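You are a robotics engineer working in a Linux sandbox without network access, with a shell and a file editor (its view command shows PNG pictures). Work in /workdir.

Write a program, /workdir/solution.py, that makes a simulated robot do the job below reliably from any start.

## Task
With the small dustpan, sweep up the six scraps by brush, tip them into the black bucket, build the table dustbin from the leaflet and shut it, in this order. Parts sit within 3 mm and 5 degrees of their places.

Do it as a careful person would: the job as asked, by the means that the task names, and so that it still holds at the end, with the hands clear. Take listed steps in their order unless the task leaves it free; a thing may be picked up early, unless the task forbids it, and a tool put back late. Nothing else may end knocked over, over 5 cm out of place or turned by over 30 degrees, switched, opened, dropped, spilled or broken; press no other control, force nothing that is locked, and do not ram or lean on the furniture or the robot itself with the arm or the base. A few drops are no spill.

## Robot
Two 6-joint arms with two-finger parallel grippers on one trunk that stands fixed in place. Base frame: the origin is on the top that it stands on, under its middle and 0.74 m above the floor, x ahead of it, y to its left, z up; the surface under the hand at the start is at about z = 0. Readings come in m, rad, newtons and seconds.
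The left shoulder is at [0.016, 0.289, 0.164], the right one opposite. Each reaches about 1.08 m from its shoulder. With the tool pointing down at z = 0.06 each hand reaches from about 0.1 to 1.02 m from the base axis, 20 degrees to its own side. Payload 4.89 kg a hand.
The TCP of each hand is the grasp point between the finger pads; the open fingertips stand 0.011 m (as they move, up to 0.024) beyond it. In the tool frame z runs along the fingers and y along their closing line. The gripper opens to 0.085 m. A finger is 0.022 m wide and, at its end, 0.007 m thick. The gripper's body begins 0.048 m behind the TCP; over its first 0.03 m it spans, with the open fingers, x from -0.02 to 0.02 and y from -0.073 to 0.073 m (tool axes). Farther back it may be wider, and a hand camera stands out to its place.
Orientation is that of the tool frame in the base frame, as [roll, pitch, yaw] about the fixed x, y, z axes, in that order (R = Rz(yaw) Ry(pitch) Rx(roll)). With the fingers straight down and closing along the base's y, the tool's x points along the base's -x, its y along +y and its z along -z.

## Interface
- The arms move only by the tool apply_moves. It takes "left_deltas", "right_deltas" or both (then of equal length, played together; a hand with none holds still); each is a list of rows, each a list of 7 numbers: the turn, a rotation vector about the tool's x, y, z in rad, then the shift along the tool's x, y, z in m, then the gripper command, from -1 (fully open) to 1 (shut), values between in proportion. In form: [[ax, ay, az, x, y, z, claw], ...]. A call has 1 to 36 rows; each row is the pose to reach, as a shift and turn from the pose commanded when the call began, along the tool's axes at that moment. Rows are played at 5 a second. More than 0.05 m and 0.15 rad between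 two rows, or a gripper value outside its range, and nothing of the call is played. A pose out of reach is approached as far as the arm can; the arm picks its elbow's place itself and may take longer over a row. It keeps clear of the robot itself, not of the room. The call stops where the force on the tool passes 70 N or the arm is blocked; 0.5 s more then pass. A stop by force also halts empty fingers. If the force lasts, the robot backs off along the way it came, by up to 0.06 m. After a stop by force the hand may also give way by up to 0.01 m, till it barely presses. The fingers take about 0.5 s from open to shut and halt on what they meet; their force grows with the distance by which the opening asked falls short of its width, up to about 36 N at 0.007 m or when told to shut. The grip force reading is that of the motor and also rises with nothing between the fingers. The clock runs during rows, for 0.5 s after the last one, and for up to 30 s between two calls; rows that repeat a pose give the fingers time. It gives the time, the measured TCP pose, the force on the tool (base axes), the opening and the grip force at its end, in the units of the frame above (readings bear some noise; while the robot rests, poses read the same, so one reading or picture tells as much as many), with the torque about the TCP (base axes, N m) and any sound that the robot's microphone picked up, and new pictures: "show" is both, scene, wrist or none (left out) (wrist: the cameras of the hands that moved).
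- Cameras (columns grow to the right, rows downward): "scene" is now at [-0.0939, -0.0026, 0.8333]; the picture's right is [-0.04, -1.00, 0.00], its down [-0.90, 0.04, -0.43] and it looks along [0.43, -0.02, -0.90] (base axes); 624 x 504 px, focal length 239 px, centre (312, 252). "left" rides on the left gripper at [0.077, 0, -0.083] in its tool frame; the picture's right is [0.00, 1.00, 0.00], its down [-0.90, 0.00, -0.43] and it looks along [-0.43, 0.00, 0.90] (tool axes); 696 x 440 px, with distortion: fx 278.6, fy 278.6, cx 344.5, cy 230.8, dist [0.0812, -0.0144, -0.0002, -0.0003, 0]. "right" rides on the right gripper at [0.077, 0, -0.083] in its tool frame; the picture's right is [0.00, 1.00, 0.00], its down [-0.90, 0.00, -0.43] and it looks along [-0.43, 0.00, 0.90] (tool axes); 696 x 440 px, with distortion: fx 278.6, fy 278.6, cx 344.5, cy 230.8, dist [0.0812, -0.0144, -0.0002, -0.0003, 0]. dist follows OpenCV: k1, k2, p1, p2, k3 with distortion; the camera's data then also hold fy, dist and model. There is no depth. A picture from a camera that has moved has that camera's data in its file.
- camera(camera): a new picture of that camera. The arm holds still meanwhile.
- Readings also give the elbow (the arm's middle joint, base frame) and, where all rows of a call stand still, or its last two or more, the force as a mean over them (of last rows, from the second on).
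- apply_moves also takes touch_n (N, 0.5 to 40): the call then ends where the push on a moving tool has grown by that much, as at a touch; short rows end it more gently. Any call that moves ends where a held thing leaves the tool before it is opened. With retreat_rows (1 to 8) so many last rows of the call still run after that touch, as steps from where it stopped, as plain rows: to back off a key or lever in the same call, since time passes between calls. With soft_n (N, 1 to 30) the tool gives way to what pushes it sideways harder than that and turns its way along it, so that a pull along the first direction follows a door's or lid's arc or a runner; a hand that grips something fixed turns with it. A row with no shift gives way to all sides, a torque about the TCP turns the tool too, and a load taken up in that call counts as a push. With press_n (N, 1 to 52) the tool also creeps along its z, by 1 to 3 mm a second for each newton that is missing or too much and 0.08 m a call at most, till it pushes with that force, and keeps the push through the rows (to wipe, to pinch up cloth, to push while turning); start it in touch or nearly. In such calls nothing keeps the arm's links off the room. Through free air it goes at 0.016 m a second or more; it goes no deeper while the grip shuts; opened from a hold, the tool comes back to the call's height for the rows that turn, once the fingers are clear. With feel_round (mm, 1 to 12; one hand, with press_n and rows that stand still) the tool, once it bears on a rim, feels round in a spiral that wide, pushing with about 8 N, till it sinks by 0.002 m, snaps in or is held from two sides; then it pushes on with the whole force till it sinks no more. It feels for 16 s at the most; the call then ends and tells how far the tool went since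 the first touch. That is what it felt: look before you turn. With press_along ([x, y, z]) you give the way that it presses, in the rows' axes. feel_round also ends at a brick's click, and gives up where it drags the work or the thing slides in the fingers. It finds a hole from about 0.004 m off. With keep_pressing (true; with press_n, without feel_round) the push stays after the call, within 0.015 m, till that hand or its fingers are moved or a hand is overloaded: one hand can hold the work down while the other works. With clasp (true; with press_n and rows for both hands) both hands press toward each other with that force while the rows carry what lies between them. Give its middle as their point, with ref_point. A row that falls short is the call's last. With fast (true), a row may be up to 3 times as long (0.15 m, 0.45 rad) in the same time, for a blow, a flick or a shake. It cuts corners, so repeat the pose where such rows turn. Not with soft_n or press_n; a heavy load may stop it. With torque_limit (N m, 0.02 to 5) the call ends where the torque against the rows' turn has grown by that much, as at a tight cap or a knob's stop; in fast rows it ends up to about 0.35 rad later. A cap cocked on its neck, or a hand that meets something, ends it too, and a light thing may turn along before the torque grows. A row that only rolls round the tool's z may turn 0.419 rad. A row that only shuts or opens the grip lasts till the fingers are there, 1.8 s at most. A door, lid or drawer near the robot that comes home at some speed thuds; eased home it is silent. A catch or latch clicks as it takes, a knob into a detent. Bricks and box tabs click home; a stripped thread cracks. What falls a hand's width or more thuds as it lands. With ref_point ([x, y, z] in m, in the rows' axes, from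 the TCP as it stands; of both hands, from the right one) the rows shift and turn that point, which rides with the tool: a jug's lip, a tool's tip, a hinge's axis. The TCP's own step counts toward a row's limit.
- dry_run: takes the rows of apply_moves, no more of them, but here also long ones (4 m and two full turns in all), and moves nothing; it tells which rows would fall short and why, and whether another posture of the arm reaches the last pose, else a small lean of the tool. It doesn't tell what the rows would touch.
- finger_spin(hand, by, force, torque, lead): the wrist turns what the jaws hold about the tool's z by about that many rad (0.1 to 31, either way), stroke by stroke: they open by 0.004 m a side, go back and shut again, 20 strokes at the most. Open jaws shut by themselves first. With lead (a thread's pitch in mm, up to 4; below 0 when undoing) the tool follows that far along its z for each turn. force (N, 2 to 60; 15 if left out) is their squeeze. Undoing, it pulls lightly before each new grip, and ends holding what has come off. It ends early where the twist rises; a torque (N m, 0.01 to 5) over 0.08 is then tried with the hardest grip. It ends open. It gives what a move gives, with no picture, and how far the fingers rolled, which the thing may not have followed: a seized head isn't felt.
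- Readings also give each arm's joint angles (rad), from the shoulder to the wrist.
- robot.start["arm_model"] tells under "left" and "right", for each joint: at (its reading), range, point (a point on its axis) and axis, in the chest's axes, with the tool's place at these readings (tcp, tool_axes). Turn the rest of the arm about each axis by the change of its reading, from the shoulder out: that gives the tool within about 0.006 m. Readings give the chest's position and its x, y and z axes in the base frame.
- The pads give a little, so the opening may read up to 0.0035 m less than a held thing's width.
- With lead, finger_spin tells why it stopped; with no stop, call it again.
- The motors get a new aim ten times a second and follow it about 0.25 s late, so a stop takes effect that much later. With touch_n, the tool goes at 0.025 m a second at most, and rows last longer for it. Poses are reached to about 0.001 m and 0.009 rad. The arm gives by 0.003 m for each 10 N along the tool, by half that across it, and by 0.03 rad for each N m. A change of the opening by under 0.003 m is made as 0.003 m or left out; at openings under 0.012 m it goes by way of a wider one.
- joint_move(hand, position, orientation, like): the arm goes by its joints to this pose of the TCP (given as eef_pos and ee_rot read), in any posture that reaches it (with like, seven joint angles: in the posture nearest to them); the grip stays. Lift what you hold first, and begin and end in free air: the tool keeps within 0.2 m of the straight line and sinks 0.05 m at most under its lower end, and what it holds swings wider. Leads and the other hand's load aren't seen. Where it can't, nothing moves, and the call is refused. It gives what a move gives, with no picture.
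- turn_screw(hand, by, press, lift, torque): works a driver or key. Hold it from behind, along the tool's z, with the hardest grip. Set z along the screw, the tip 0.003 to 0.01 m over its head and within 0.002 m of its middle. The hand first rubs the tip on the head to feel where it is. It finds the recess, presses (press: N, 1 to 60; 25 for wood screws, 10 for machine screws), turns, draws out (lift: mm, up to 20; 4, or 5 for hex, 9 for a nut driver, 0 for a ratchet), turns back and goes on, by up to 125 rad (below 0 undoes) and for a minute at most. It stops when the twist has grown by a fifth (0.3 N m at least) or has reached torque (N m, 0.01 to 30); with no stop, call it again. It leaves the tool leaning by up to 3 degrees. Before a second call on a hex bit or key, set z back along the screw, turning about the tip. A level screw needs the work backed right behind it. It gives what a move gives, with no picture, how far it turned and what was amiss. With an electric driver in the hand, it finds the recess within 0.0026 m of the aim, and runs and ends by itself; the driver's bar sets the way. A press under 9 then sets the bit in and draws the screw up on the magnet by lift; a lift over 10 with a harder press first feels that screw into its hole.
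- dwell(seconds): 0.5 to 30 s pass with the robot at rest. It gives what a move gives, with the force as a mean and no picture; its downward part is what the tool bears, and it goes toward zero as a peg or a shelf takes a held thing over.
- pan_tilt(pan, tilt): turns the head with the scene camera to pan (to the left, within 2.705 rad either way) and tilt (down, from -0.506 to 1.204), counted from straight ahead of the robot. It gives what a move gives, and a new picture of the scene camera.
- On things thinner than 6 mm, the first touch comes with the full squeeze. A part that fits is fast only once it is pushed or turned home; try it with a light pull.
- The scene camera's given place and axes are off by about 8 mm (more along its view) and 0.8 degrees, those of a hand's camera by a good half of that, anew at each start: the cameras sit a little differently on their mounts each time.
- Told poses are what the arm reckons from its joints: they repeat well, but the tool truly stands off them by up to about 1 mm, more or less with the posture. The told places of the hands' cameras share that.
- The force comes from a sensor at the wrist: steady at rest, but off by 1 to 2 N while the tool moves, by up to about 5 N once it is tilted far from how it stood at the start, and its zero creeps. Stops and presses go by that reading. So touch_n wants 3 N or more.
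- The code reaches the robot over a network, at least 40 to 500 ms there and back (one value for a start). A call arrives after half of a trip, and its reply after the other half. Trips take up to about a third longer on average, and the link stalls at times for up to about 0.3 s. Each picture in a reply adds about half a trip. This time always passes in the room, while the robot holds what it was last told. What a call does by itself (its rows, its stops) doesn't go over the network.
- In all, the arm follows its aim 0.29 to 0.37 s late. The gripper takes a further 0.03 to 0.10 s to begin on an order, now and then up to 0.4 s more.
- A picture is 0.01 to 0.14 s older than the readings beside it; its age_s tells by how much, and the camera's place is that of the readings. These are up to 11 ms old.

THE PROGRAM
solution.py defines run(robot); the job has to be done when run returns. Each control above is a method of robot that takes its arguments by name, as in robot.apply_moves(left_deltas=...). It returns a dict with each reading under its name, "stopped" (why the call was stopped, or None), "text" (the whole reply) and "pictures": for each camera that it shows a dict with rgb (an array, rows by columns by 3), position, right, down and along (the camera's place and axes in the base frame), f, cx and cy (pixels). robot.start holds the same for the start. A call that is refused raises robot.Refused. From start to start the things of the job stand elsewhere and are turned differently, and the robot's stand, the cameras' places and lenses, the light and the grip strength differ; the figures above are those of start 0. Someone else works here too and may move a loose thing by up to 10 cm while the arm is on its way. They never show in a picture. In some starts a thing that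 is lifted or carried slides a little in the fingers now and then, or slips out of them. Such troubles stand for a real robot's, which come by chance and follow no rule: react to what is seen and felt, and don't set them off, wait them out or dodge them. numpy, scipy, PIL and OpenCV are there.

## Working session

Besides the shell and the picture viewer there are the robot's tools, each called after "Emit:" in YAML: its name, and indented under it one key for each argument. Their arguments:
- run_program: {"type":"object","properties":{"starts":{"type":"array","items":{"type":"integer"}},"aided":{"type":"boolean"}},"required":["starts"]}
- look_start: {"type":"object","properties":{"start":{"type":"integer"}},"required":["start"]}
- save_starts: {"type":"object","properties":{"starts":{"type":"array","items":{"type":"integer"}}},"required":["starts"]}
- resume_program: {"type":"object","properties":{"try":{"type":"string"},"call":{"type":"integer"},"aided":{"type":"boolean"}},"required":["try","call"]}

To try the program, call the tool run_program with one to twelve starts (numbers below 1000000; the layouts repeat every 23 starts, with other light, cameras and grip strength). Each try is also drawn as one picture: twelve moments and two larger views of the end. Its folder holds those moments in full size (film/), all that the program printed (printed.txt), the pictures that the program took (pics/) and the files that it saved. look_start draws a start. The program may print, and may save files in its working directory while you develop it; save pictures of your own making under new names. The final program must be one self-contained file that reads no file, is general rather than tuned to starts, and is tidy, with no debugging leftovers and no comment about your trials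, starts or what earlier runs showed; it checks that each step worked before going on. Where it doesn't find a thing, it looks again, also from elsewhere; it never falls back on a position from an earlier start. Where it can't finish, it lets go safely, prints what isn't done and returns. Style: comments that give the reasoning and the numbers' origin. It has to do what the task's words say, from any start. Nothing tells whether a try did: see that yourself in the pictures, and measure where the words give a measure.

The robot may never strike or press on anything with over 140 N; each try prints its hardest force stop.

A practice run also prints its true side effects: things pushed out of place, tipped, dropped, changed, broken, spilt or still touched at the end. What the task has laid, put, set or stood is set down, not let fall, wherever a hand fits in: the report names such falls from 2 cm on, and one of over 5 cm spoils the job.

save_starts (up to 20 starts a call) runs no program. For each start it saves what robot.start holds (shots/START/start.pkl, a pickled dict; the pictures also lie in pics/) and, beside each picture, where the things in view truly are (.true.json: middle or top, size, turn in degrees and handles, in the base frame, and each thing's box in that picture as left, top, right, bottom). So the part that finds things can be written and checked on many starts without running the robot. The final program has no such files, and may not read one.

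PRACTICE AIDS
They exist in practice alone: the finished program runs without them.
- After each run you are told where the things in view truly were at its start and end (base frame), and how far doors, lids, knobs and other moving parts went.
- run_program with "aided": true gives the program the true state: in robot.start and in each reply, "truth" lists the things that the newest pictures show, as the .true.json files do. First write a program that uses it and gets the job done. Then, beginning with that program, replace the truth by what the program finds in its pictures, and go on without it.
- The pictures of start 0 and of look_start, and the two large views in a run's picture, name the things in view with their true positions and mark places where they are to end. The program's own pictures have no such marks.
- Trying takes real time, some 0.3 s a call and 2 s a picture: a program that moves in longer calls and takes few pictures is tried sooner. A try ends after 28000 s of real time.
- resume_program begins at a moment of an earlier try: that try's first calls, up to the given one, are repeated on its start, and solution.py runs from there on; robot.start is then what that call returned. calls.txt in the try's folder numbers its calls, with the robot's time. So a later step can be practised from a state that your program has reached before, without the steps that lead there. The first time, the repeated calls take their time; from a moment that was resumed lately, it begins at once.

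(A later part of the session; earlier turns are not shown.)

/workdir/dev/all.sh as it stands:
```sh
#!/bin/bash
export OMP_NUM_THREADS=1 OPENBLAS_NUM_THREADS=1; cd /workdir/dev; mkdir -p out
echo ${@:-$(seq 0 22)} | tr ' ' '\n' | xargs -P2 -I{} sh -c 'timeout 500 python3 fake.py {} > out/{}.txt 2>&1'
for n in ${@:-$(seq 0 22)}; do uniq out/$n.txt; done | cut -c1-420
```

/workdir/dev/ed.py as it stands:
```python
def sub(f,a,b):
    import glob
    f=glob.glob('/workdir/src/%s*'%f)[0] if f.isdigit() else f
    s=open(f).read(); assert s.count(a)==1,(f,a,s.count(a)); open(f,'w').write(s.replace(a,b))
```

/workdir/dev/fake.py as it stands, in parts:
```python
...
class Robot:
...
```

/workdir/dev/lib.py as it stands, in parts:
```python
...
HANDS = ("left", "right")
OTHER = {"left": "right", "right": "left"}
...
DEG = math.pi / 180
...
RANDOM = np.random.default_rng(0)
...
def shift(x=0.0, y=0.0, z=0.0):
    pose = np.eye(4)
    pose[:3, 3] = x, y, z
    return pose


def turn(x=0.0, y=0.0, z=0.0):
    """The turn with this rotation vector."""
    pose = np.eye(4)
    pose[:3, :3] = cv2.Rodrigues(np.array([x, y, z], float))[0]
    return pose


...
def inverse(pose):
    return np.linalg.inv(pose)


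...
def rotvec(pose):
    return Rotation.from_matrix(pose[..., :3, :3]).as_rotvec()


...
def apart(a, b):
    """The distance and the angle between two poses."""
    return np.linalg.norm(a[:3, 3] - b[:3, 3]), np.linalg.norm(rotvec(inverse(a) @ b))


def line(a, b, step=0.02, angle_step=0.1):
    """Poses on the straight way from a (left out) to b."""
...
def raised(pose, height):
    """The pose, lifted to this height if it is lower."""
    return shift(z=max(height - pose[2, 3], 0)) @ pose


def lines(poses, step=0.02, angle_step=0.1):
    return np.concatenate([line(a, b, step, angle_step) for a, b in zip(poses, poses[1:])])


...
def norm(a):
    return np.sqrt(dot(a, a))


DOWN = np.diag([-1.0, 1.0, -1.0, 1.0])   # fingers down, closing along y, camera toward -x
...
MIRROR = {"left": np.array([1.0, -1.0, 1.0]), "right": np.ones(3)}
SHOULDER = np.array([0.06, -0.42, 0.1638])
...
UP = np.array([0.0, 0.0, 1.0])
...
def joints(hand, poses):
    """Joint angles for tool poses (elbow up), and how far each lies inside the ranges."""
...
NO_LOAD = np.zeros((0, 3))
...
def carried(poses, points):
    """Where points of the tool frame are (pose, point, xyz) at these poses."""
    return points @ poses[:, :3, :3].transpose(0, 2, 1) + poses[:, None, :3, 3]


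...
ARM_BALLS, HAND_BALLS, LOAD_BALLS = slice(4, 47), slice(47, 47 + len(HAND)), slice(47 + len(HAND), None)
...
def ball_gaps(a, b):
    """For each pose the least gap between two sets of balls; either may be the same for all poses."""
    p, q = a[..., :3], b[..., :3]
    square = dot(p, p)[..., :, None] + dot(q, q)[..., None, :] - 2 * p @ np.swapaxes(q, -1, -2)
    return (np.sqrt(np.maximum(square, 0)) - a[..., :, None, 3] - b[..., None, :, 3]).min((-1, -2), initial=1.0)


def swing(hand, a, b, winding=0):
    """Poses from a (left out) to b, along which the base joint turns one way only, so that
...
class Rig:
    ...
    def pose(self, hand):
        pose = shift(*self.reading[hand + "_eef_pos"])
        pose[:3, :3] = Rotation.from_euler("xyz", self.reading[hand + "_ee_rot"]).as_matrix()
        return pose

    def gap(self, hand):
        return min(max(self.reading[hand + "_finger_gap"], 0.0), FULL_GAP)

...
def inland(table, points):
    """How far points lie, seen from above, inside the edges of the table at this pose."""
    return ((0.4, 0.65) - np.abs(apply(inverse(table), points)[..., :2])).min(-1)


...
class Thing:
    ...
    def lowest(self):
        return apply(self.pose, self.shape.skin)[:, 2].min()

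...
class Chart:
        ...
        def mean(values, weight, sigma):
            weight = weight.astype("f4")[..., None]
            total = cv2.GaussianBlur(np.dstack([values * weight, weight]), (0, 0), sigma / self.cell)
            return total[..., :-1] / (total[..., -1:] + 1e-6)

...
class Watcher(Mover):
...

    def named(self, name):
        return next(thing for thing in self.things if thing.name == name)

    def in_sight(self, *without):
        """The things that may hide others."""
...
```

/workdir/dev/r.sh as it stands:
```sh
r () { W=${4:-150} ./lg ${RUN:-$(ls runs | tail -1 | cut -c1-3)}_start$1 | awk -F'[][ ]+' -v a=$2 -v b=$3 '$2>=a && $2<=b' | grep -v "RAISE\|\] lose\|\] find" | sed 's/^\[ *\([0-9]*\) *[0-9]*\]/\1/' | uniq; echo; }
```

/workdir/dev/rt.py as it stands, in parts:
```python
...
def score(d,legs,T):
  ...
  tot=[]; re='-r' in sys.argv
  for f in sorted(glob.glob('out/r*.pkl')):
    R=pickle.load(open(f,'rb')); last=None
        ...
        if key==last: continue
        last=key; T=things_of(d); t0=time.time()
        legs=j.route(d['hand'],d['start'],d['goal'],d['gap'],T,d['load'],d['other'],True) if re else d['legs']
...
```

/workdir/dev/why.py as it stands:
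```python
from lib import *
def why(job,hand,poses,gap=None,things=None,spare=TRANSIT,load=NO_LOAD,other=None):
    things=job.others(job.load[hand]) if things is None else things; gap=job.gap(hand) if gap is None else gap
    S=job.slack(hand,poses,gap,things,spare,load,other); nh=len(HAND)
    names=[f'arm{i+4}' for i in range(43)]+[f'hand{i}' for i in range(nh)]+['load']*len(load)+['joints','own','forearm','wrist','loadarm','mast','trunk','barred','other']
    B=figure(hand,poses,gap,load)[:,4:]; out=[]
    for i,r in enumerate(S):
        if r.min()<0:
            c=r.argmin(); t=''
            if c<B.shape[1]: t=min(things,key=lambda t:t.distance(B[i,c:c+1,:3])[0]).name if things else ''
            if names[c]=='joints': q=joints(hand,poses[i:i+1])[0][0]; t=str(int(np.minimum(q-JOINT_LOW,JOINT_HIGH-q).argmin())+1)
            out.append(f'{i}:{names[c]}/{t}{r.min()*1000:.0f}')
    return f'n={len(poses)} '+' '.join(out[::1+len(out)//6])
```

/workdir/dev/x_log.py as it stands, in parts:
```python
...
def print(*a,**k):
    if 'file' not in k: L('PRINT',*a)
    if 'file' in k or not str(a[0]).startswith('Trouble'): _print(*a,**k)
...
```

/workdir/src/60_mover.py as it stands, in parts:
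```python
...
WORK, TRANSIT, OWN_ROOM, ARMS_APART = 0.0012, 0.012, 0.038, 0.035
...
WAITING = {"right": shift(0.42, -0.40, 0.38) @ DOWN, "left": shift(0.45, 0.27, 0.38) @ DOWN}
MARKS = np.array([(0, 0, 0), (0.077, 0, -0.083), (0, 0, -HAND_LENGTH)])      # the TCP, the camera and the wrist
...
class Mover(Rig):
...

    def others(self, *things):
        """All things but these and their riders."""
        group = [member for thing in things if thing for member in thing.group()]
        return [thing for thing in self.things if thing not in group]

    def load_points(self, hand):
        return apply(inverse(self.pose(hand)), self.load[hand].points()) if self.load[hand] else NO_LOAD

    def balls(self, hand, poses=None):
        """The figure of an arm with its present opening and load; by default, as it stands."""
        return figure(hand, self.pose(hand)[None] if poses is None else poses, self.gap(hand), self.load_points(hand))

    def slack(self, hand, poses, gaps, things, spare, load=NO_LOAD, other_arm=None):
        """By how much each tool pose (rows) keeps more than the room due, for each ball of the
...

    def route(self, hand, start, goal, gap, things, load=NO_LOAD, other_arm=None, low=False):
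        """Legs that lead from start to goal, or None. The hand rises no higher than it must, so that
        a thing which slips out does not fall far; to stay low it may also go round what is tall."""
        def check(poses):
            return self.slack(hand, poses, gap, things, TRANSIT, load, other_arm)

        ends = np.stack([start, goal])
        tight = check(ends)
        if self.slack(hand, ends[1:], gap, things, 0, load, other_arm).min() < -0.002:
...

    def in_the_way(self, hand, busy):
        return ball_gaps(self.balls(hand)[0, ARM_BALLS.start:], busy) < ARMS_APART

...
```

```bash
cd /workdir; sed -n 95,314p src/70_sweep.py
```

```text
        found = [place for place in self.litter(views, spot[:2], 0.4, 0.6) if norm(place - spot) < 0.17]
        self.things = self.others(*[scrap for scrap in self.scraps() if norm(scrap.pose[:3, 3] - spot) < 0.17])
        self.things += [Thing("scrap", SCRAP, shift(*place)) for place in found]

    def find_scraps(self, views):
        """Whatever looks like a scrap in pictures of the whole table gets a closer look."""
        self.things = self.others(*self.scraps())
        self.catch_up()
        suspects = np.array(self.litter(views, self.table.pose[:2, 3], (0.78, 1.28), 0.55)).reshape(-1, 3)
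        for _ in range(6):
            if len(suspects) and len(self.scraps()) < SCRAPS:
                spot = suspects[norm(suspects - suspects[0]) < 0.14].mean(0)
                self.look_for_scraps(spot, 3)
                suspects = suspects[norm(suspects - spot) > 0.14]

    def pan_places(self, heap):
        """Where the pan could stand for a heap of scraps: a cost, its pose, poses that the brush
        would pass through and the loose things that are in the way of either."""
        pan, brush = self.named("pan"), self.named("brush")
        things = self.others(pan, brush, *self.scraps())
        for heading, gap, aside in itertools.product(np.arange(0, 360, 15) * DEG, (0.05, 0.07), (0, -0.02, 0.02)):
            spots = apply(turn(z=-heading), heap)
            pose = turn(z=heading) @ shift((spots[:, 0].min() + spots[:, 0].max()) / 2 + aside, spots[:, 1].max() + gap)
            spots, under = apply(inverse(pose), heap)[:, :2], apply(pose, PAN.skin)
            on_table = inland(self.table.pose, under).min() > 0.01
            if not on_table or distance_to([brush] + self.scraps(), under, 0.02).min() < 0.008 or from_feet(under).min() < 0.015:
                continue
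            # Beside the robot's feet a scrap has to be taken with the end of the brush.
            keys = []
            for spot in spots:
                options = [brush_poses(pose, strokes_for(spot[None], aside=off)[0, :40:13]) for off in (0, -0.022, 0.022)]
                keys += [poses for poses in options if from_feet(carried(poses, BRUSH.skin[::3])).min() > 0.008][:1]
            if keys:
                cost = 0.5 * work_left(spots).sum() + np.abs(bearing_of(spots)).max() + 3 * (len(spots) - len(keys))
                # A stroke may shove the pan by 0.07 m, and should not take it toward the robot then.
                cost += 8 * max(0.12 - apply(pose, (0, 0.07, 0))[0], 0)
                cost += 0.5 * (self.tips_due and abs(wrap(heading - yaw_of(pan.pose))) < 0.5)
                keys = np.concatenate(keys + [brush_poses(pose, [(0, DEEPEST, 0)])])
                swept = np.concatenate([under, carried(keys, BRUSH.skin[::3]).reshape(-1, 3)])
                met = [thing for thing in things if distance_to([thing], swept, 0.02).min() < 0.008]
                if all(thing.loose for thing in met):
                    yield cost + sum(0.4 + 8 * thing.shape.radius for thing in met), pose, keys, met

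    def plan_sweep(self, heap):
        """The best of the pan's places at which the hands can work: its pose, the brush's tracks
        and the things to be cleared away. None, if there is none."""
        pan, brush = self.named("pan"), self.named("brush")
        least, best = np.inf, None
        for cost, pose, keys, met in sorted(self.pan_places(heap), key=lambda place: place[0]):
            tracks = [Track(np.array([shift(z=0.04) @ keys[0], *keys]) @ turn(z=flip), False, 0) for flip in FLIPS]
            for thing, use, moved in ((pan, [lowering(pose)], []), (brush, tracks, [(pan, pose)])):
                with self.supposing(moved, met + self.scraps()):
                    cost += self.effort(thing, use) if cost < least else 0
            if cost < least:
                least, best = cost, (pose, tracks, met)
        return best

    def tipping(self, bucket):
        """The tracks that tip the pan over a long wall of a bucket at this pose. The lip, 110 mm
        wide, stays 7 mm over the mouth of 112 by 92 mm, and a little short of its middle."""
        return [Track([bucket @ flat(0, 0, flip, 0.121 + height) @ shift(y=0.01) @ turn(x=angle * DEG) for angle, height in
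                       ((-8, 0.035), (0, 0.004), (15, 0), (30, 0), (45, 0), (60, 0), (72, 0))], False, 0) for flip in FLIPS]

    def ready_bucket(self):
        """Moves the bucket if the pan cannot be tipped into it where it stands."""
        pan, bucket = self.named("pan"), self.named("bucket")

        def effort(pose):
            with self.supposing([(bucket, pose)], self.scraps()):
                tracks = [track for track in self.tipping(pose)
                          if distance_to(self.others(pan, bucket), carried(np.array(track.poses), PAN.skin), 0.03).min() > 0.01]
                return self.effort(pan, tracks) if tracks else np.inf

        if effort(bucket.pose) > DETOUR + 1:
            places = sorted(((effort(pose), pose) for pose in self.free_places(bucket, near=np.array([0.35, 0.1, 0]), count=6)),
                            key=lambda place: place[0])
            if np.isinf(places[0][0]):
                raise NoWay("there is no place for the bucket at which the pan could be tipped")
            self.bring(bucket, [lowering(pose, cost=cost) for cost, pose in places[:8] if np.isfinite(cost)])

    def stroke(self, hand, flip):
        """Makes the stroke that promises to leave the least work. Returns whether there was one."""
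        pan, brush = self.named("pan"), self.load[hand]
        spots = apply(inverse(pan.pose), [scrap.pose[:3, 3] for scrap in self.scraps()])[:, :2]
        near = spots[(norm(spots) < 0.3) & (spots[:, 1] < 0.01)]
        if not len(near):
            return False
        count = 500
        strokes = strokes_for(near[RANDOM.integers(len(near), size=count)], *RANDOM.uniform((0, 0.032, -0.028), (1.8, 0.06, 0.028), (count, 3)).T)
        # The brush must come down beside the scraps, for it flicks away one that it lands on.
        across, along = beside_brush(spots[None], strokes[:, 0])[:2]
        strokes = strokes[outside(np.abs(across) - BRISTLES[0], np.abs(along) - BRISTLES[1]).min(1) > SCRAP_RADIUS + 0.007]
        # The scraps' places are known to some 3 mm, so each stroke is tried on several guesses.
        left = np.mean([work_left(brushed(spots + RANDOM.normal(0, 0.003, spots.shape) + 0 * strokes[:, :1, :2], strokes)).sum(1)
                        for _ in range(4)], 0)
        cost = left + 0.25 * np.abs(np.diff(strokes[..., 2])).sum(1)
        things, load = self.others(brush, *self.scraps()), self.load_points(hand)
        for i in [i for i in np.argsort(cost) if left[i] < work_left(spots).sum() - 0.3][:80]:
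            tools = brush_poses(pan.pose, strokes[i]) @ turn(z=flip) @ inverse(self.hold[hand])
            before = np.concatenate([[shift(z=0.035) @ tools[0]], tools[:40:3]])
            if (self.slack(hand, tools[::3], self.gap(hand), things, WORK).min() > 0
                    and distance_to(things, carried(before, load), 0.02).min() > 0.005 and from_feet(carried(before, load)).min() > 0.005):
                try:
                    self.travel(hand, before[0], then=tools[::8])
                except NoWay:
                    continue
                self.check_load(hand, self.look(hand))
                # The pads take in 20 mm of the block, so a brush that keeps sliding has to be taken anew in time.
                if apart(self.hold[hand], inverse(self.grasp[hand].pose))[0] > 0.007:
                    raise Trouble("the brush has slid down in the fingers")
                tools = brush_poses(pan.pose, strokes[i]) @ turn(z=flip) @ inverse(self.hold[hand])
                # Bristles that are a few mm too high wedge a scrap against the lip, so the table is felt for.
                self.glide(hand, shift(z=0.006) @ tools[0], 0.2)
                if self.feel(hand, shift(z=-0.005) @ tools[0], MM, 3):
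                    tools = shift(z=self.pose(hand)[2, 3] + 0.0005 - tools[0][2, 3]) @ tools
                self.glide(hand, tools[0], 0.2)
                self.follow(hand, tools[1:40], 0.2)
                # A slow push jams scraps against the lip; a brisk one, at 30 mm a row, takes them over it.
                self.tips_due = 2
                self.play(hand, [*tools[45::6], tools[-1]])
                # Backing off first frees the bristles, so that they lift no scrap.
                self.glide(hand, pan.pose @ shift(0, -0.012, 0.002) @ inverse(pan.pose) @ tools[-1], 0.15)
                self.glide(hand, shift(z=0.06) @ self.pose(hand), 0.3)
                return True
        return False

    def brush_in(self, tracks, whim):
        """Strokes and looks in turn, for as long as that gets scraps into the pan."""
        pan, brush = self.named("pan"), self.named("brush")
        way = self.take(brush, tracks, whim)
        flip = math.pi * (way.track is tracks[1])
        for _ in range(10):
            before = pan.pose.copy()
            self.look_for_scraps(apply(pan.pose, (0, -0.08, 0)), 3, pan)
            # A scrap that has jammed against the lip, and shoved the pan, would do so again from the same side.
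            if not self.scraps() or apart(before, pan.pose)[0] > 0.025 or not self.stroke(way.hand, flip):
                break
        self.stow(brush)

    def tip(self, whim):
        pan, bucket = self.named("pan"), self.named("bucket")
        self.stand_up(bucket)
        self.ready_bucket()
        way = self.take(pan, self.tipping(bucket.pose), whim)
        hand, poses = way.hand, np.array(way.track.poses)
        self.travel(hand, poses[0] @ inverse(self.hold[hand]), then=poses @ inverse(self.hold[hand]))
        view, before = self.look(hand), bucket.pose.copy()
        self.check_load(hand, view)
        # Where the pan hides the bucket, the other hand has to look.
        if not (self.follow_up(bucket, [view], ON_TABLE)
                or self.follow_up(bucket, self.look_at(bucket.middle(), 0.3, 2, (50, 65)), ON_TABLE)):
            self.lose(bucket)
            raise Trouble("the bucket is not where it was")
        tools = bucket.pose @ inverse(before) @ poses @ inverse(self.hold[hand])
        self.travel(hand, tools[0], then=tools)
        # A shake along the pan's floor loosens what still clings.
        shake = shift(*0.008 * poses[-1][:3, 1]) @ tools[-1]
        self.follow(hand, lines(tools), 0.35)
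        self.play(hand, [shake, tools[-1]] * 3 + [tools[-1]] * 2)
        self.follow(hand, lines(tools[::-1]), 0.7)
        self.tips_due -= 1
        self.stow(pan)
        if self.pan_is_empty():
            self.tips_due = 0
        else:
            print("Something seems to have stayed in the pan.")

    def pan_is_empty(self):
        """Scraps show as fine detail on the pan's floor, where glare and shade are smooth: 0.05 to 0.1
        in every picture, against 0.03 at most. The print on the floor is left out."""
        self.catch_up()
        pan, (x, y), details = self.named("pan"), np.mgrid[-46:47, 25:94], []
        views = self.look_at(apply(pan.pose, (0, 0.06, 0)), 0.24, 3, (10, 25))
        self.follow_up(pan, views, ON_TABLE)
        floor = apply(pan.pose, np.dstack([x, y, np.full_like(x, 4)]) * MM)
        for view in views:
            shown = ~hidden(floor.reshape(-1, 3), view.camera[:3, 3], [pan] + view.fingers).reshape(x.shape)
            shown = ndimage.binary_erosion(shown, iterations=3, border_value=1) & ((np.abs(x) > 25) | (np.abs(y - 72) > 9))
            brightness = sample(view.tones, view.pixels(floor))[..., 0]
            details.append(ndimage.gaussian_filter(np.abs(brightness - ndimage.gaussian_filter(brightness, 1.5)) * shown, 4).max())
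        return min(details, default=0) < 0.04

    def set_up(self, _):
        """Clears the way to a heap of scraps and sets the pan before it. Returns the brush's tracks."""
        pan, brush = self.named("pan"), self.named("brush")
        self.catch_up()
        spots = np.array([scrap.pose[:3, 3] for scrap in self.scraps()])
        together = norm(spots[:, None] - spots) < 0.16
        plan = next(filter(None, map(self.plan_sweep, [spots[together[together.sum(1).argmax()]], *spots[:, None]])), None)
        if not plan:
            raise NoWay("there is no place from which to sweep the scraps up")
        pose, tracks, blockers = plan
        self.reserved["sweeping"] = [pan.twin(pose)] + [brush.twin(key) for key in tracks[0].poses]
        for thing in blockers:
            self.put_aside(thing)
        self.bring(pan, [lowering(pose)])
        return tracks

    def survey(self):
        self.find_scraps(super().survey())

    def sweep(self):
        """The pan goes from heap to heap, and is tipped only when the whole table is seen to be clean."""
        if not self.scraps():
            self.find_scraps(self.scan())
        if not self.scraps() and not self.homes:
            raise Stuck("no scraps are to be seen")
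        for _ in range(10):
            if self.scraps():
                self.persist(functools.partial(self.brush_in, self.persist(self.set_up)))
                del self.reserved["sweeping"]
            elif self.tips_due:
                self.persist(self.tip)
            else:
                return self.toppled.clear()
            if not self.scraps():
                self.find_scraps(self.scan())
        raise Stuck(f"{len(self.scraps())} scraps are still on the table")
```

```bash
cd /workdir; export OMP_NUM_THREADS=1; python3 - <<'E'
import sys,re; sys.path.insert(0,'dev')
from ed import sub
s=open('src/60_mover.py').read()
a=s.index('    def route('); b=s.index('    def in_the_way(')
s=s[:a]+'''    def route(self, hand, start, goal, gap, things, load=NO_LOAD, other_arm=None, careful=False):
        """Legs that lead from start to goal, or None. The hand rises no higher than it must; to be
        careful with a load, it may also go round what is tall, and rise or sink only near the higher end."""
        def check(poses):
            return self.slack(hand, poses, gap, things, TRANSIT, load, other_arm)

        ends = np.stack([start, goal])
        tight = check(ends)
        if self.slack(hand, ends[1:], gap, things, 0, load, other_arm).min() < -0.002:
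            return None

        def free(poses):
            # Where an end is in a tight spot, the room is won back as the hand gets away from it.
            away = [0.1 * norm(poses[:, :2, 3] - end[:2, 3]) + 0.01 * norm(rotvec(inverse(end) @ poses)) for end in ends]
            due = np.minimum(np.minimum(tight[0] + away[0][:, None], tight[1] + away[1][:, None]), 0) - 0.0007
            return (check(poses) >= due).all()

        def swung(a, b):
            for winding in (0, 1, -1):
                poses = swing(hand, a, b, winding)
                if joints(hand, poses)[1].min() > min(joints(hand, ends)[1].min(), 0) - 0.02 and free(poses[::4]) and free(poses):
                    return poses
            return None

        def by_way_of(via):
            a, b = ([pose for pose in top if pose[2, 3] <= via[2, 3] or pose is top[0]][-1] for top in tops)
            first, second = raised(via, a[2, 3]), raised(via, b[2, 3])
            if free(line(first, second, 0.015)) and (there := swung(a, first)) is not None and (back := swung(second, b)) is not None:
                return [line(start, a), there, line(first, second), back, line(b, goal)]
            return None

        if apart(start, goal)[0] < 0.05 and apart(start, goal)[1] < 0.3 and free(line(start, goal, 0.008)):
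            return [line(start, goal)]
        tops, floor = [[start], [goal]], ends[:, 2, 3].min()      # tops: the poses straight above the ends that can be reached
        for height in np.arange(floor, 0.48, 0.03):
            for top in tops:
                if top[-1][2, 3] < height < top[-1][2, 3] + 0.031 and free(line(top[-1], raised(top[-1], height), 0.01)):
                    top.append(raised(top[-1], height))
            a, b = tops[0][-1], tops[1][-1]
            if height < max(a[2, 3], b[2, 3]) + 1e-6 and (across := swung(a, b)) is not None:
                legs = [line(start, a), across, line(b, goal)]
                break
        else:
            legs = next(filter(None, map(by_way_of, self.vias(hand, ends, check, (0.2, 0.5)))), None)
        if careful and legs:
            bar = 0.7 * self.risk(np.concatenate([[start], *legs]), load, things)
            for other in filter(None, map(by_way_of, self.vias(hand, ends, check, (floor, floor + 0.1), lambda via: self.risk(
                    lines([start, raised(via, start[2, 3]), raised(via, goal[2, 3]), goal]), load, things) / bar, 1))):
                if self.risk(np.concatenate([[start], *other]), load, things) < bar:
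                    return other
        return legs

    def vias(self, hand, ends, check, heights, cost=None, limit=np.inf):
        """Free poses for a detour, drawn at random between two heights: the cheapest first, by default the nearest."""
        vias = np.array([shift(*RANDOM.uniform((0.1, -0.65, heights[0]), (0.65, 0.65, heights[1])) - end[:3, 3]) @ end for end in [*ends] * 200])
        vias[:, :3, :3] = Rotation.from_rotvec(RANDOM.uniform(-1.3, 1.3, (len(vias), 1)) ** 3 * UP).as_matrix() @ vias[:, :3, :3]
        vias = vias[joints(hand, vias)[1] > 0.1]
        vias = vias[check(vias).min(1) > 0] if len(vias) else vias
        costs = np.array([cost(via) if cost else norm(via[:3, 3] - ends[:, :3, 3]).sum() for via in vias])
        vias = vias[np.argsort(costs)[:(costs < limit).sum()]]
        # The best ones are much alike, so ever fewer are tried as they get worse.
        return vias[np.unique((np.linspace(0, 1, 40, endpoint=False) ** 2 * len(vias)).astype(int))[:len(vias)]]

    def risk(self, path, load, things):
        """What a load risks along a path, should it slip out: from on high it bounces far, on another
        thing it tumbles, and beside the table it is lost."""
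        points = carried(path, load[::1 + len(load) // 40])
        middle, height = points.mean(1), points[..., 2].min(1)
        over = np.any([norm(middle[:, :2] - thing.middle()[:2]) < thing.shape.radius for thing in things if 0.04 < thing.shape.radius < 0.2], 0)
        off = np.clip(1 - inland(self.named("table").pose, middle) / 0.1, 0, 1)
        steps = inverse(path[:-1]) @ path[1:]
        return ((0.04 + height) ** 2 + 0.02 * over + 0.2 * off)[1:] @ np.maximum(norm(steps[:, :3, 3]), 0.3 * norm(rotvec(steps)))

    def parkings(self, hand, busy):
        """Distinct poses, the best first, in which this arm is clear of the things and of these balls."""
        here, side, load = self.pose(hand), MIRROR[hand], self.load[hand]
        # A load is best kept a hand's width over the table.
        low = [here[2, 3] - load.lowest() + 0.07] if load else []
        poses = [raised(here, height) for height in (0.25, 0.35)]
        for bearing, reach, height in itertools.product(np.arange(-140, 70, 20) * DEG, (0.3, 0.42, 0.55), (*low, 0.25, 0.38, 0.5)):
            place = (SHOULDER * (1, 1, 0) + (reach * math.cos(bearing), reach * math.sin(bearing), height)) * side
            if load:
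                poses += [shift(*place) @ turn(z=yaw) @ shift(*-here[:3, 3]) @ here for yaw in (-1, 0, 1)]
            else:
                poses.append(shift(*place) @ turn(z=bearing * side[1]) @ DOWN)
        poses = np.array(poses)
        poses = poses[joints(hand, poses)[1] > 0]
        poses = poses[self.slack(hand, poses, self.gap(hand), self.others(load), TRANSIT, self.load_points(hand),
                                 self.balls(OTHER[hand])[0]).min(1) > 0]
        gaps = np.array([ball_gaps(balls, busy) for balls in self.balls(hand, poses)[:, ARM_BALLS.start:]])
        # An arm that waits on its own side is least likely to be in the way again.
        cost = 0.5 * norm(poses[:, :3, 3] - here[:3, 3]) + norm(poses[:, :3, 3] - WAITING[hand][:3, 3]) - 3 * np.minimum(gaps, 0.15)
        if load:
            cost += 4 * poses[:, 2, 3] + 2 * (inland(self.named("table").pose, poses[:, :3, 3]) < 0.08)
        found = []
        for i in np.argsort(cost):
            if (gaps[i] > ARMS_APART and len(found) < (12 if load else 8)
                    and all(norm(carried(poses[i] - pose[None], MARKS)).max() > 0.09 for pose in found)):
                found.append(poses[i])
        return found

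'''+s[b:]
open('src/60_mover.py','w').write(s)
sub('62','''    def named(self, name):
        return next(thing for thing in self.things if thing.name == name)

''','')
sub('60','''    def others(self, *things):''','''    def named(self, name):
        return next(thing for thing in self.things if thing.name == name)

    def others(self, *things):''')
E
python3 build.py; cd dev; sed -i "s/last=key; T=things_of(d);/last=key; T=things_of(d); j.things=T;/" rt.py; mkdir -p out0; cp out/r*.pkl out0/; sed -i "s#'out/r\*.pkl'#('out0' if re else 'out')+'/r*.pkl'#" rt.py; time python3 rt.py -r -v | grep -v brush; cat out/7.txt out/10.txt | cut -c1-300
```

```text
2948 lines
0 pan right mean 123 max 149 end 25 len 348 over 0 3 [14. -7. 18.] [  2. -16.   7.] 0.2s
0 pan left mean 207 max 325 end 25 len 906 over 0 3 [  2. -16.   7.] [ 23. -39.   7.] 0.7s
0 label none
13 bucket right mean 168 max 223 end 25 len 1318 over 173 collar 5 [21. 50. 15.] [23. -9. 15.] 1.1s
13 bucket none
13 bucket none
13 bucket none
13 bucket none
13 bucket none
13 bucket none
13 bucket none
13 bucket none
13 bucket none
13 bucket none
13 bucket none
13 bucket none
13 bucket none
13 bucket none
13 bucket none
13 bucket none
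13 bucket none
13 bucket none
13 bucket none
13 bucket none
13 bucket none
13 bucket none
13 bucket none
13 bucket none
13 bucket none
13 pan left mean 135 max 149 end 25 len 690 over 116 bucket 3 [20.  6. 18.] [ 14. -23.   7.] 0.2s
13 label right mean 79 max 123 end 25 len 1939 over 0 5 [ 27. -14.   5.] [ 35. -11.   5.] 0.6s
13 label left mean 234 max 278 end 186 len 819 over 79 collar shell 5 [ 33. -11.   6.] [12.  8. 22.] 1.1s
14 pan left mean 163 max 175 end 25 len 1813 over 273 shell 3 [ 19. -33.   7.] [36.  9.  7.] 1.0s
14 pan none
14 pan none
14 pan none
14 pan left mean 240 max 457 end 25 len 765 over 0 3 [34. 32. 50.] [36.  9.  7.] 0.2s
14 pan left mean 126 max 142 end 25 len 814 over 159 collar 5 [49. 51. 18.] [36.  7.  7.] 0.4s
14 label left mean 118 max 175 end 25 len 1090 over 0 3 [ 31. -23.   6.] [27. 20.  5.] 0.5s
18 pan right mean 108 max 142 end 25 len 288 over 0 3 [ 30. -27.  18.] [ 38. -39.   7.] 0.2s
18 pod left mean 97 max 116 end 26 len 392 over 0 3 [31. 11.  6.] [35. 32.  6.] 0.3s
18 hook none
18 hook right mean 334 max 347 end 186 len 1307 over 0 5 [ 48. -42.  38.] [28. 11. 22.] 1.5s
18 label right mean 100 max 255 end 25 len 1316 over 0 5 [ 30. -18.   5.] [ 23. -17.   6.] 0.6s
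19 roll right mean 78 max 85 end 25 len 445 over 109 pan 3 [ 16. -23.   5.] [ 42. -43.   5.] 0.6s
19 pan right mean 139 max 149 end 25 len 1016 over 111 bucket 3 [ 32. -30.  18.] [  5. -18.   7.] 0.5s
19 pan left mean 128 max 145 end 25 len 777 over 0 3 [  6. -18.   7.] [ 28. -40.   7.] 0.5s
19 hook right mean 337 max 417 end 186 len 1236 over 28 collar shell 5 [ 45. -20.   6.] [ 7. -0. 22.] 1.6s
21 bucket left mean 155 max 175 end 25 len 1062 over 104 collar 3 [25. 41. 15.] [ 23. -14.  15.] 0.6s
21 pan right mean 103 max 142 end 25 len 228 over 0 3 [16. -9. 18.] [11.  1.  7.] 0.2s
21 pan left mean 215 max 325 end 25 len 1239 over 73 bucket 3 [11.  0.  7.] [ 22. -47.   7.] 0.7s
21 label right mean 64 max 116 end 25 len 1054 over 56 pan 3 [ 48. -40.   5.] [ 31. -27.   5.] 0.3s
3 bucket left mean 157 max 175 end 25 len 1184 over 204 shell 3 [22. 35. 15.] [ 22. -12.  15.] 0.7s
3 pan right mean 95 max 142 end 25 len 337 over 0 5 [ 32. -28.  18.] [ 27. -42.   7.] 0.9s
bucket 16 mean h 119 max 338 len 959 over 78 t 0.5 1.4
collar 7 mean h 111 max 187 len 1063 over 51 t 0.4 0.5
comb 9 mean h 92 max 186 len 687 over 9 t 0.3 0.6
hook 8 mean h 208 max 417 len 1106 over 59 t 1.0 1.6
hoop 7 mean h 145 max 205 len 513 over 63 t 0.2 0.4
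label 16 mean h 102 max 278 len 843 over 28 t 0.4 1.1
pan 28 mean h 123 max 457 len 670 over 44 t 0.4 1.0
plinth 3 mean h 95 max 145 len 755 over 73 t 0.8 1.2
pod 11 mean h 71 max 116 len 425 over 0 t 0.3 0.4
roll 19 mean h 63 max 121 len 700 over 22 t 0.4 1.2
shell 8 mean h 82 max 145 len 736 over 29 t 0.5 0.9
--- 7
139s calls 599 rows 6097 pics 184 strokes 11 site 0.24 -0.10 -90 roll:r15/15 pan:r15/15 brush:r14/15 bucket:l3/3 pan:r30/42 pan:r0/0 plinth:r0/0 roll:r0/0 roll:r0/0 pod:l0/0 shell:r0/0 bucket:r3/3 hoop:r0/0 collar:l0/0 hook:r0/0 comb:l15/15 label:l0/0 label:l45/45 label:l0/0
--- 10
real	2m1.741s
user	1m58.912s
sys	0m1.669s
```

```bash
cd /workdir/dev; export OMP_NUM_THREADS=1; cat > t_44.py <<'E'
from st import *
import rt,time
from why import why
for run,tag in (('062_start44','1209_'),('062_start42','1026_'),('062_start47','1281_'),('062_start41','1361_'),('062_start39','1062_'),('062_start42','85_')):
    j,name,a,k=load(run,tag); h=[h for h in HANDS if j.load[h]][0]; t=j.load[h]
    start=shift(z=0.025)@j.origin[h]@inverse(j.hold[h]); goal=a[1]; T=j.others(t); d=dict(start=start,goal=goal,load=j.load_points(h))
    for c in (False,True,True,True):
        t0=time.time(); legs=j.route(h,start,goal,j.gap(h),T,d['load'],None,c)
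        if not legs: print('none'); continue
        m,mx,l,o,names,he=rt.score(d,legs,T); print(run,t.name,h,c,f'mean {m*1000:.0f} max {mx*1000:.0f} len {l*1000:.0f} over {o*1000:.0f}',*names,len(legs),(start[:3,3]*100).round(),(goal[:3,3]*100).round(),f'{time.time()-t0:.1f}s')
    if t.name=='plinth': print([(x.name,(x.middle()*100).round().tolist()) for x in T])
E
python3 t_44.py
```

```text
062_start44 plinth right False mean 132 max 145 len 1029 over 160 brush bucket 3 [ 41. -49.   6.] [26. -0.  6.] 0.1s
062_start44 plinth right True mean 132 max 145 len 1029 over 160 brush bucket 3 [ 41. -49.   6.] [26. -0.  6.] 1.0s
062_start44 plinth right True mean 132 max 145 len 1029 over 160 brush bucket 3 [ 41. -49.   6.] [26. -0.  6.] 0.9s
062_start44 plinth right True mean 132 max 145 len 1029 over 160 brush bucket 3 [ 41. -49.   6.] [26. -0.  6.] 0.8s
[('table', [32.0, 5.0, 50.0]), ('leaflet', [61.0, 5.0, 13.0]), ('shell', [26.0, 19.0, 7.0]), ('bucket', [31.0, -17.0, 6.0]), ('hoop', [42.0, 12.0, 1.0]), ('collar', [46.0, 40.0, 2.0]), ('lid', [39.0, 42.0, 9.0]), ('pan', [23.0, -45.0, 2.0]), ('brush', [43.0, -29.0, 3.0]), ('roll', [39.0, 0.0, 1.0]), ('roll', [12.0, -19.0, 1.0]), ('pod', [42.0, -13.0, 1.0]), ('comb', [44.0, -8.0, 1.0]), ('hook', [39.0, -35.0, 1.0]), ('label', [48.0, -38.0, 1.0])]
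062_start42 hook right False mean 241 max 282 len 965 over 13 collar 5 [ 45. -20.   6.] [38.  5. 22.] 0.3s
062_start42 hook right True mean 292 max 333 len 1430 over 0 5 [ 45. -20.   6.] [38.  5. 22.] 1.0s
062_start42 hook right True mean 258 max 312 len 931 over 67 collar 5 [ 45. -20.   6.] [38.  5. 22.] 0.9s
062_start42 hook right True mean 288 max 351 len 1120 over 0 5 [ 45. -20.   6.] [38.  5. 22.] 1.0s
062_start47 collar left False mean 191 max 205 len 971 over 60 shell bucket 3 [39. 49.  6.] [25. -3. 22.] 0.1s
062_start47 collar left True mean 97 max 187 len 961 over 38 shell bucket 5 [39. 49.  6.] [25. -3. 22.] 0.3s
062_start47 collar left True mean 103 max 187 len 1036 over 52 shell bucket 5 [39. 49.  6.] [25. -3. 22.] 0.3s
062_start47 collar left True mean 120 max 187 len 894 over 70 shell bucket 5 [39. 49.  6.] [25. -3. 22.] 0.3s
062_start41 label right False mean 217 max 239 len 1047 over 62 collar 5 [ 25. -18.   5.] [19.  2. 21.] 0.3s
062_start41 label right True mean 115 max 186 len 1161 over 72 collar 5 [ 25. -18.   5.] [19.  2. 21.] 0.4s
062_start41 label right True mean 130 max 186 len 1021 over 9 collar 5 [ 25. -18.   5.] [19.  2. 21.] 0.5s
062_start41 label right True mean 117 max 186 len 980 over 21 collar 5 [ 25. -18.   5.] [19.  2. 21.] 0.4s
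062_start39 hook right False mean 291 max 347 len 1215 over 33 collar 5 [ 40. -30.   6.] [26.  3. 22.] 0.5s
062_start39 hook right True mean 132 max 186 len 977 over 0 5 [ 40. -30.   6.] [26.  3. 22.] 0.7s
062_start39 hook right True mean 127 max 186 len 986 over 0 5 [ 40. -30.   6.] [26.  3. 22.] 0.8s
062_start39 hook right True mean 110 max 186 len 968 over 23 collar 5 [ 40. -30.   6.] [26.  3. 22.] 0.5s
062_start42 plinth right False mean 81 max 85 len 806 over 103 brush 3 [15. -3.  6.] [ 46. -46.   6.] 0.1s
062_start42 plinth right True mean 81 max 85 len 806 over 103 brush 3 [15. -3.  6.] [ 46. -46.   6.] 1.1s
062_start42 plinth right True mean 81 max 85 len 806 over 103 brush 3 [15. -3.  6.] [ 46. -46.   6.] 1.0s
062_start42 plinth right True mean 81 max 85 len 806 over 103 brush 3 [15. -3.  6.] [ 46. -46.   6.] 1.0s
[('table', [32.0, 5.0, 50.0]), ('leaflet', [60.0, -2.0, 13.0]), ('shell', [10.0, 15.0, 7.0]), ('bucket', [27.0, 34.0, 6.0]), ('hoop', [34.0, 12.0, 1.0]), ('collar', [48.0, 39.0, 2.0]), ('lid', [41.0, 36.0, 9.0]), ('pan', [27.0, -36.0, 2.0]), ('brush', [43.0, -29.0, 3.0]), ('roll', [29.0, -3.0, 1.0]), ('roll', [17.0, -24.0, 1.0]), ('pod', [39.0, -8.0, 1.0]), ('comb', [41.0, -33.0, 1.0]), ('hook', [45.0, -20.0, 1.0]), ('label', [5.0, -23.0, 1.0]), ('scrap', [24.0, -21.0, 1.0]), ('scrap', [29.0, -17.0, 1.0]), ('scrap', [23.0, -14.0, 1.0]), ('scrap', [36.0, -19.0, 1.0]), ('scrap', [31.0, -23.0, 1.0]), ('scrap', [34.0, -13.0, 1.0])]
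```

```bash
cd /workdir; export OMP_NUM_THREADS=1; cat dev/out/10.txt | cut -c1-300; (cd dev; nohup ./all.sh 21 3 18 4 12 1 > out/a.log 2>&1 &); for n in $(seq 36 47); do echo "== $n $(tail -1 runs/062_start$n/log.txt | cut -c1-14)"; grep -h "PRINT" runs/062_start$n/log.txt | grep -v "left the tool" | sed 's/ \+/ /g; s/PRINT Trouble: //' | cut -c1-130 | uniq; done
```

```text
--- 10
141s calls 563 rows 5578 pics 181 strokes 7 site 0.20 -0.08 -90 comb:r0/0 label:r15/15 pan:r15/15 brush:r14/15 bucket:l3/3 pan:r30/42 pan:r15/15 plinth:r0/0 roll:r15/15 roll:r0/0 pod:l0/0 shell:r0/0 bucket:r3/3 hoop:r0/0 collar:l0/0 hook:l15/15 hook:l0/0 comb:r15/15 label:r45/45 label:l30/30
== 36 [1106  1990] E
[ 949 1706] the right hand stopped in row 6 (right hand): the arm was blocked (forearm on something outside); the commanded pose i
== 37 [1331  2665] E
== 38 [1142  2112] E
[ 724 1335] the fingers met something on their way to the hoop.
== 39 [1423  2905] E
[ 254 535] the brush has slid down in the fingers.
[ 648 1368] the comb is not where it was.
== 40 [1234  3032] E
[ 256 697] the fingers met something on their way to the pan.
[ 425 1105] the fingers met something on their way to the bucket.
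[1014 2473] the fingers met something on their way to the label.
[1105 2716] the right hand finds no way to [0.08 0.1 0.21].
== 41 [1781  3406] E
[ 253 495] the brush has slid down in the fingers.
[ 317 620] the brush has slid down in the fingers.
[ 418 836] the brush has slid down in the fingers.
[ 962 1860] the fingers met something on their way to the hoop.
[1500 2873] the label does not go down into its place.
[1609 3058] the label does not go down into its place.
== 42 [1063  2072] E
[ 112 248] the fingers met something on their way to the brush.
[1057 2033] no hand can get at the hook.
[1057 2033] PRINT Stopped: no hand can get at the hook
== 43 [1628  3363] E
[ 144 296] the hook does not go down into its place.
[ 229 468] the hook is not seen in the fingers as it was gripped.
[ 318 683] the hook is not seen in the fingers as it was gripped.
[ 393 869] the hook is not where it was.
[ 461 1033] the hook is not where it was.
[ 529 1198] the hook is not where it was.
[ 853 1800] the right hand finds no way to [0.25 0.38 0.18].
== 44 [2544  6009] E
[ 251 566] the brush has slid down in the fingers.
[ 353 809] the brush has slid down in the fingers.
[ 455 1062] the brush has slid down in the fingers.
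[ 651 1480] the bucket is not where it was.
[1346 3032] the plinth is nowhere to be seen.
[1459 3284] the plinth is nowhere to be seen.
[1591 3636] the plinth is nowhere to be seen.
[1712 3919] the plinth is nowhere to be seen.
[1846 4236] the plinth is nowhere to be seen.
[1977 4576] the plinth is nowhere to be seen.
[2091 4861] the plinth is nowhere to be seen.
[2217 5168] the plinth is nowhere to be seen.
[2494 5877] the plinth is nowhere to be seen.
[2538 6001] PRINT Stopped: TIME CAP
== 45 [1167  2150] E
[ 228 464] the brush has slid down in the fingers.
== 46 [1213  2378] E
[ 83 192] the fingers did not close as they should on the pan.
[1068 2065] no hand can take the label as it is needed.
== 47 [1862  3522] E
[ 143 270] the pan is not where it was.
[ 781 1581] the pod is not seen in the fingers as it was gripped.
```

```bash
cd /workdir; . dev/r.sh; RUN=062 r 41 1395 1500 170 | grep -v "^.... travel" | head -50
```

```text
1402 locate label 0.52 (69.3 -67.6 7.0 y-27 t90.0) 
1402 fallen label pic 248 0.55 (49.3 -57.1 9.7 y152 t96.4) 6s
1402 bring label
1402 close_on label <right w42 c3.25 at[24. 0. 2.] lean30>
1411 fu label pic249 0.80/120 d[1. 0.9 0. ] 1.0deg (70.2 -66.9 7.0 y-28 t90.0) 
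1415 fu label pic250 0.71/75 d[-0.8 0.3 -0. ] 0.2deg (69.9 -66.0 7.0 y-29 t90.2) 
1417 hold label pic251 0.86/75 0.85/75 d[0.1 0.1 0.1] r[ 0.1 -0. -0. ] (69.8 -66.2 31.2 y-28 t90.2) 
1417 put right to(250.5 -186.6 7.0 y18 t90.0)
1423 hold label pic252 0.83/75 0.84/75 d[-0.2 -0.1 -0.1] r[-0. -0.2 -0. ] (250.7 -186.5 32.0 y18 t90.1) 
1425 feel right True left [-0.5 -0.1 -3.8] F [-1. -1. 0.]
1429 fu label pic253 0.78/120 d[0.6 0.7 0. ] 0.1deg (251.0 -185.8 7.0 y18 t90.0) 
1429 close_on label <left w42 c2.45 at[15. 0. 25.] lean30>
1438 fu label pic254 0.79/114 d[ 0.2 -1.4 0. ] 0.4deg (251.3 -187.1 7.0 y19 t90.0) 
1442 fu label pic255 0.68/105 d[ 0.3 -0.3 -0. ] 0.3deg (251.7 -187.9 7.0 y19 t90.0) 
1444 hold label pic256 0.77/102 0.77/102 d[-0.4 0.1 -0.3] r[ 0. -0.3 0.1] (251.2 -188.0 31.3 y19 t89.7) 
1444 put left to(197.4 20.6 147.5 y178 t0.0) plinth
1450 hold label pic257 0.58/102 0.75/102 SLID d[-1.9 -0.6 2.3] r[ 0.6 -4.3 0.3] (200.5 19.3 185.1 y177 t4.1) 
1450 sight 0.36/748 0.36/753 d[-0.4 -1.6] 0.5deg
1452 hold label pic258 0.66/102 0.68/102 d[0. 0.2 0.1] r[ 0. 0.3 -0. ] (196.9 19.8 186.2 y177 t0.4) 
1452 sight 0.34/706 0.34/720 d[-0.1 -1.3] 0.3deg
1455 feel left True left [ 0.1 -0.1 -16.1] F [-2. 0. -2.]
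1457 hold label pic259 0.67/102 0.70/102 d[0.1 0.1 0.2] r[-0.1 0.4 0. ] (197.9 20.0 185.7 y178 t0.2) 
1457 sight 0.35/706 0.35/729 d[-0.4 -1.4] 0.3deg
1460 feel left True left [ 0.1 -0.1 -15.7] F [-2. 1. -1.]
1462 hold label pic260 0.65/102 0.69/102 d[0.1 0.2 0.2] r[ 0. 0.1 -0. ] (199.0 19.8 185.9 y177 t0.7) 
1462 sight 0.36/711 0.36/671 d[-0.1 -1.1] 0.1deg
1465 feel left True left [ -0. -0.1 -15.9] F [-2. 0. -2.]
1467 hold label pic261 0.67/102 0.68/102 d[0.1 0.1 0.2] r[ 0.1 0.3 -0.1] (195.0 19.3 186.2 y177 t0.1) 
1467 sight 0.34/672 0.35/678 d[-0.1 -1.4] 0.3deg
1470 feel left True left [ -0. 0.1 -16. ] F [-1. 0. -1.]
1472 hold label pic262 0.63/102 0.62/102 d[0.2 0. 0.3] r[ 0. 0.3 -0. ] (197.1 21.5 186.1 y177 t0.2) 
1472 sight 0.35/707 0.35/708 d[-0.2 -1. ] 0.5deg
1475 feel left True left [ -0.1 -0.4 -15.6] F [-0. 0. -2.]
1477 hold label pic263 0.64/102 0.67/102 d[ 0. -0. 0.2] r[ 0. 0.1 -0. ] (197.2 17.8 186.3 y178 t0.2) 
1477 sight 0.34/703 0.34/700 d[ 0.3 -1. ] 0.5deg
1480 feel left True left [ -0.8 0.9 -12.7] F [-1. 0. -2.]
1481 feel left True left [ -0.5 -0.1 -13. ] F [-1. 0. -2.]
1483 hold label pic264 0.70/102 0.73/102 d[0.1 0.3 0.2] r[ 0.1 0.4 -0. ] (200.3 21.6 185.9 y180 t0.2) 
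1483 sight 0.36/725 0.37/728 d[-1.3 -0.5] 0.1deg
1485 hold label pic265 0.66/102 0.69/102 d[0.1 0.2 0.2] r[ 0. 0.3 -0. ] (196.2 19.8 185.6 y178 t0.2) 
1485 sight 0.34/703 0.36/720 d[-0.8 -0.6] 0.7deg
1488 feel left True left [ 0.3 0.1 -15.9] F [-1. 1. -2.]
1490 hold label pic266 0.64/102 0.68/102 d[0.3 0.2 0.4] r[ 0.1 0.3 -0. ] (194.5 17.0 185.8 y178 t0.0) 
1490 sight 0.34/693 0.34/702 d[-1.6 -0.4] 0.1deg
1493 feel left True left [ 0.2 0. -15.4] F [-1. 1. -2.]
1494 feel left True left [ 0.2 0. -15.5] F [-1. -0. -2.]
1496 hold label pic267 0.66/102 0.70/102 d[0.4 0.2 0.4] r[ 0.1 0.4 -0. ] (197.5 18.8 185.4 y177 t0.3) 
1496 sight 0.36/722 0.36/721 d[-2.2 -0.2] 0.3deg
1499 feel left True left [ 0.1 -0.2 -15.8] F [-1. 0. -2.]
1500 PRINT Trouble: the label does not go down into its place.
```

```bash
cd /workdir/dev; while pgrep -f fake.py >/dev/null; do sleep 5; done; cat out/a.log
```

```text
--- 21
132s calls 560 rows 5787 pics 176 strokes 6 site 0.26 0.00 -90 plinth:r0/0 roll:r15/15 pan:l15/15 brush:r2/0 bucket:l15/15 pan:r0/72 pan:l15/15 plinth:r0/0 roll:l0/0 roll:l0/0 pod:r0/0 shell:l0/0 bucket:r3/3 hoop:l0/0 collar:l2/0 hook:r15/15 comb:r0/0 label:r45/45 label:r0/0
--- 3
  HIT left ['travel', 'put', 'carry', '<lambda>'] n=15 0:other/-14 1:other/-7 2:other/-0
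179s calls 531 rows 5368 pics 176 strokes 6 site 0.28 0.02 -90 pan:l0/0 brush:r14/15 bucket:l15/15 pan:r30/42 pan:r30/30 shell:r0/0 plinth:l0/0 roll:l0/0 roll:l0/0 pod:r1/0 shell:r0/0 bucket:r3/3 hoop:l0/0 collar:l0/0 hook:l13/15 comb:r15/15 label:r0/0 label:r45/45 label:r0/0
--- 18
183s calls 577 rows 5787 pics 176 strokes 7 site 0.27 0.02 -92 roll:r0/0 pan:r30/30 brush:r1/0 bucket:r3/3 pan:r30/42 pan:l0/0 roll:r0/0 roll:r0/0 pod:l15/15 pod:l0/0 shell:l0/0 bucket:r3/3 hoop:l0/0 collar:l0/0 hook:r0/0 comb:r15/15 label:r0/0 label:r60/30 label:r0/0
--- 4
Trouble: the left hand finds no way to [ 0.26 -0.02  0.21].
Stopped: the left hand finds no way to [ 0.26 -0.02  0.21].
74s calls 327 rows 3055 pics 115 strokes 4 site 0.26 -0.10 -90 plinth:r15/15 pan:r0/0 brush:r44/45 bucket:l3/3 pan:r15/57 pan:r0/0 label:r15/15 plinth:r0/0 roll:r0/0 roll:r0/0 pod:r0/0 shell:r0/0
--- 12
Trouble: the right hand finds no way to [ 0.16 -0.02  0.21].
202s calls 549 rows 5451 pics 179 strokes 8 site 0.24 -0.02 -90 pod:r1/0 pan:r17/15 brush:r30/30 bucket:l3/3 pan:r30/42 plinth:r0/0 roll:r0/0 roll:r30/0 pod:r0/0 shell:l0/0 bucket:r3/3 hoop:l0/0 collar:l0/0 hook:r15/15 comb:r13/15 label:r0/0 label:r45/45 label:r0/0 label:r0/0
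--- 1
173s calls 550 rows 5552 pics 173 strokes 6 site 0.30 0.00 -90 pan:r15/15 brush:r0/0 bucket:l15/15 pan:r30/42 plinth:l15/15 roll:r0/0 roll:l0/0 pod:l30/30 pod:l0/0 shell:l0/0 bucket:r3/3 hoop:l0/0 collar:l0/0 hook:r0/0 comb:l18/18 comb:l42/0 label:r45/45 label:r0/0
```

```bash
cd /workdir/dev; export OMP_NUM_THREADS=1; cat why.py; cat out/4.txt | cut -c1-200; cat > t_4.py <<'E'
import fake,lib,pickle,sys
from lib import *
from why import why
n=int(sys.argv[1]); r=fake.Robot(n); J=[]
class Job(fake.Job):
    def travel(s,hand,goal,*a,**k):
        try: return super().travel(hand,goal,*a,**k)
        except NoWay:
            if sys._getframe(1).f_code.co_name in('press','put'):
                SN={id(v):n for n,v in vars(lib).items() if isinstance(v,Shape)}
                pickle.dump(dict(things=[(t.name,SN.get(id(t.shape)),t.pose.copy()) for t in s.others(s.load[hand])],hand=hand,goal=goal,reading=s.reading,load=s.load_points(hand),k=k),open(f'out/nw{n}.pkl','wb')); print('dumped'); raise SystemExit
            raise
lib.Builder=lambda robot:Job(robot,n)
lib.run(r)
E
(timeout 300 python3 t_4.py 12 &) ; timeout 300 python3 t_4.py 4
```

```text
from lib import *
def why(job,hand,poses,gap=None,things=None,spare=TRANSIT,load=NO_LOAD,other=None):
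    things=job.others(job.load[hand]) if things is None else things; gap=job.gap(hand) if gap is None else gap
    S=job.slack(hand,poses,gap,things,spare,load,other); nh=len(HAND)
    names=[f'arm{i+4}' for i in range(43)]+[f'hand{i}' for i in range(nh)]+['load']*len(load)+['joints','own','forearm','wrist','loadarm','mast','trunk','barred','other']
    B=figure(hand,poses,gap,load)[:,4:]; out=[]
    for i,r in enumerate(S):
        if r.min()<0:
            c=r.argmin(); t=''
            if c<B.shape[1]: t=min(things,key=lambda t:t.distance(B[i,c:c+1,:3])[0]).name if things else ''
            if names[c]=='joints': q=joints(hand,poses[i:i+1])[0][0]; t=str(int(np.minimum(q-JOINT_LOW,JOINT_HIGH-q).argmin())+1)
            out.append(f'{i}:{names[c]}/{t}{r.min()*1000:.0f}')
    return f'n={len(poses)} '+' '.join(out[::1+len(out)//6])
--- 4
Trouble: the left hand finds no way to [ 0.26 -0.02  0.21].
Trouble: the left hand finds no way to [ 0.26 -0.02  0.21].
Trouble: the left hand finds no way to [ 0.26 -0.02  0.21].
Trouble: the left hand finds no way to [ 0.26 -0.02  0.21].
Trouble: the left hand finds no way to [ 0.26 -0.02  0.21].
Trouble: the left hand finds no way to [ 0.26 -0.02  0.21].
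Trouble: the left hand finds no way to [ 0.26 -0.02  0.21].
Trouble: the left hand finds no way to [ 0.26 -0.02  0.21].
Stopped: the left hand finds no way to [ 0.26 -0.02  0.21].
74s calls 327 rows 3055 pics 115 strokes 4 site 0.26 -0.10 -90 plinth:r15/15 pan:r0/0 brush:r44/45 bucket:l3/3 pan:r15/57 pan:r0/0 label:r15/15 plinth:r0/0 roll:r0/0 roll:r0/0 pod:r0/0 shell:r0/0
dumped
```

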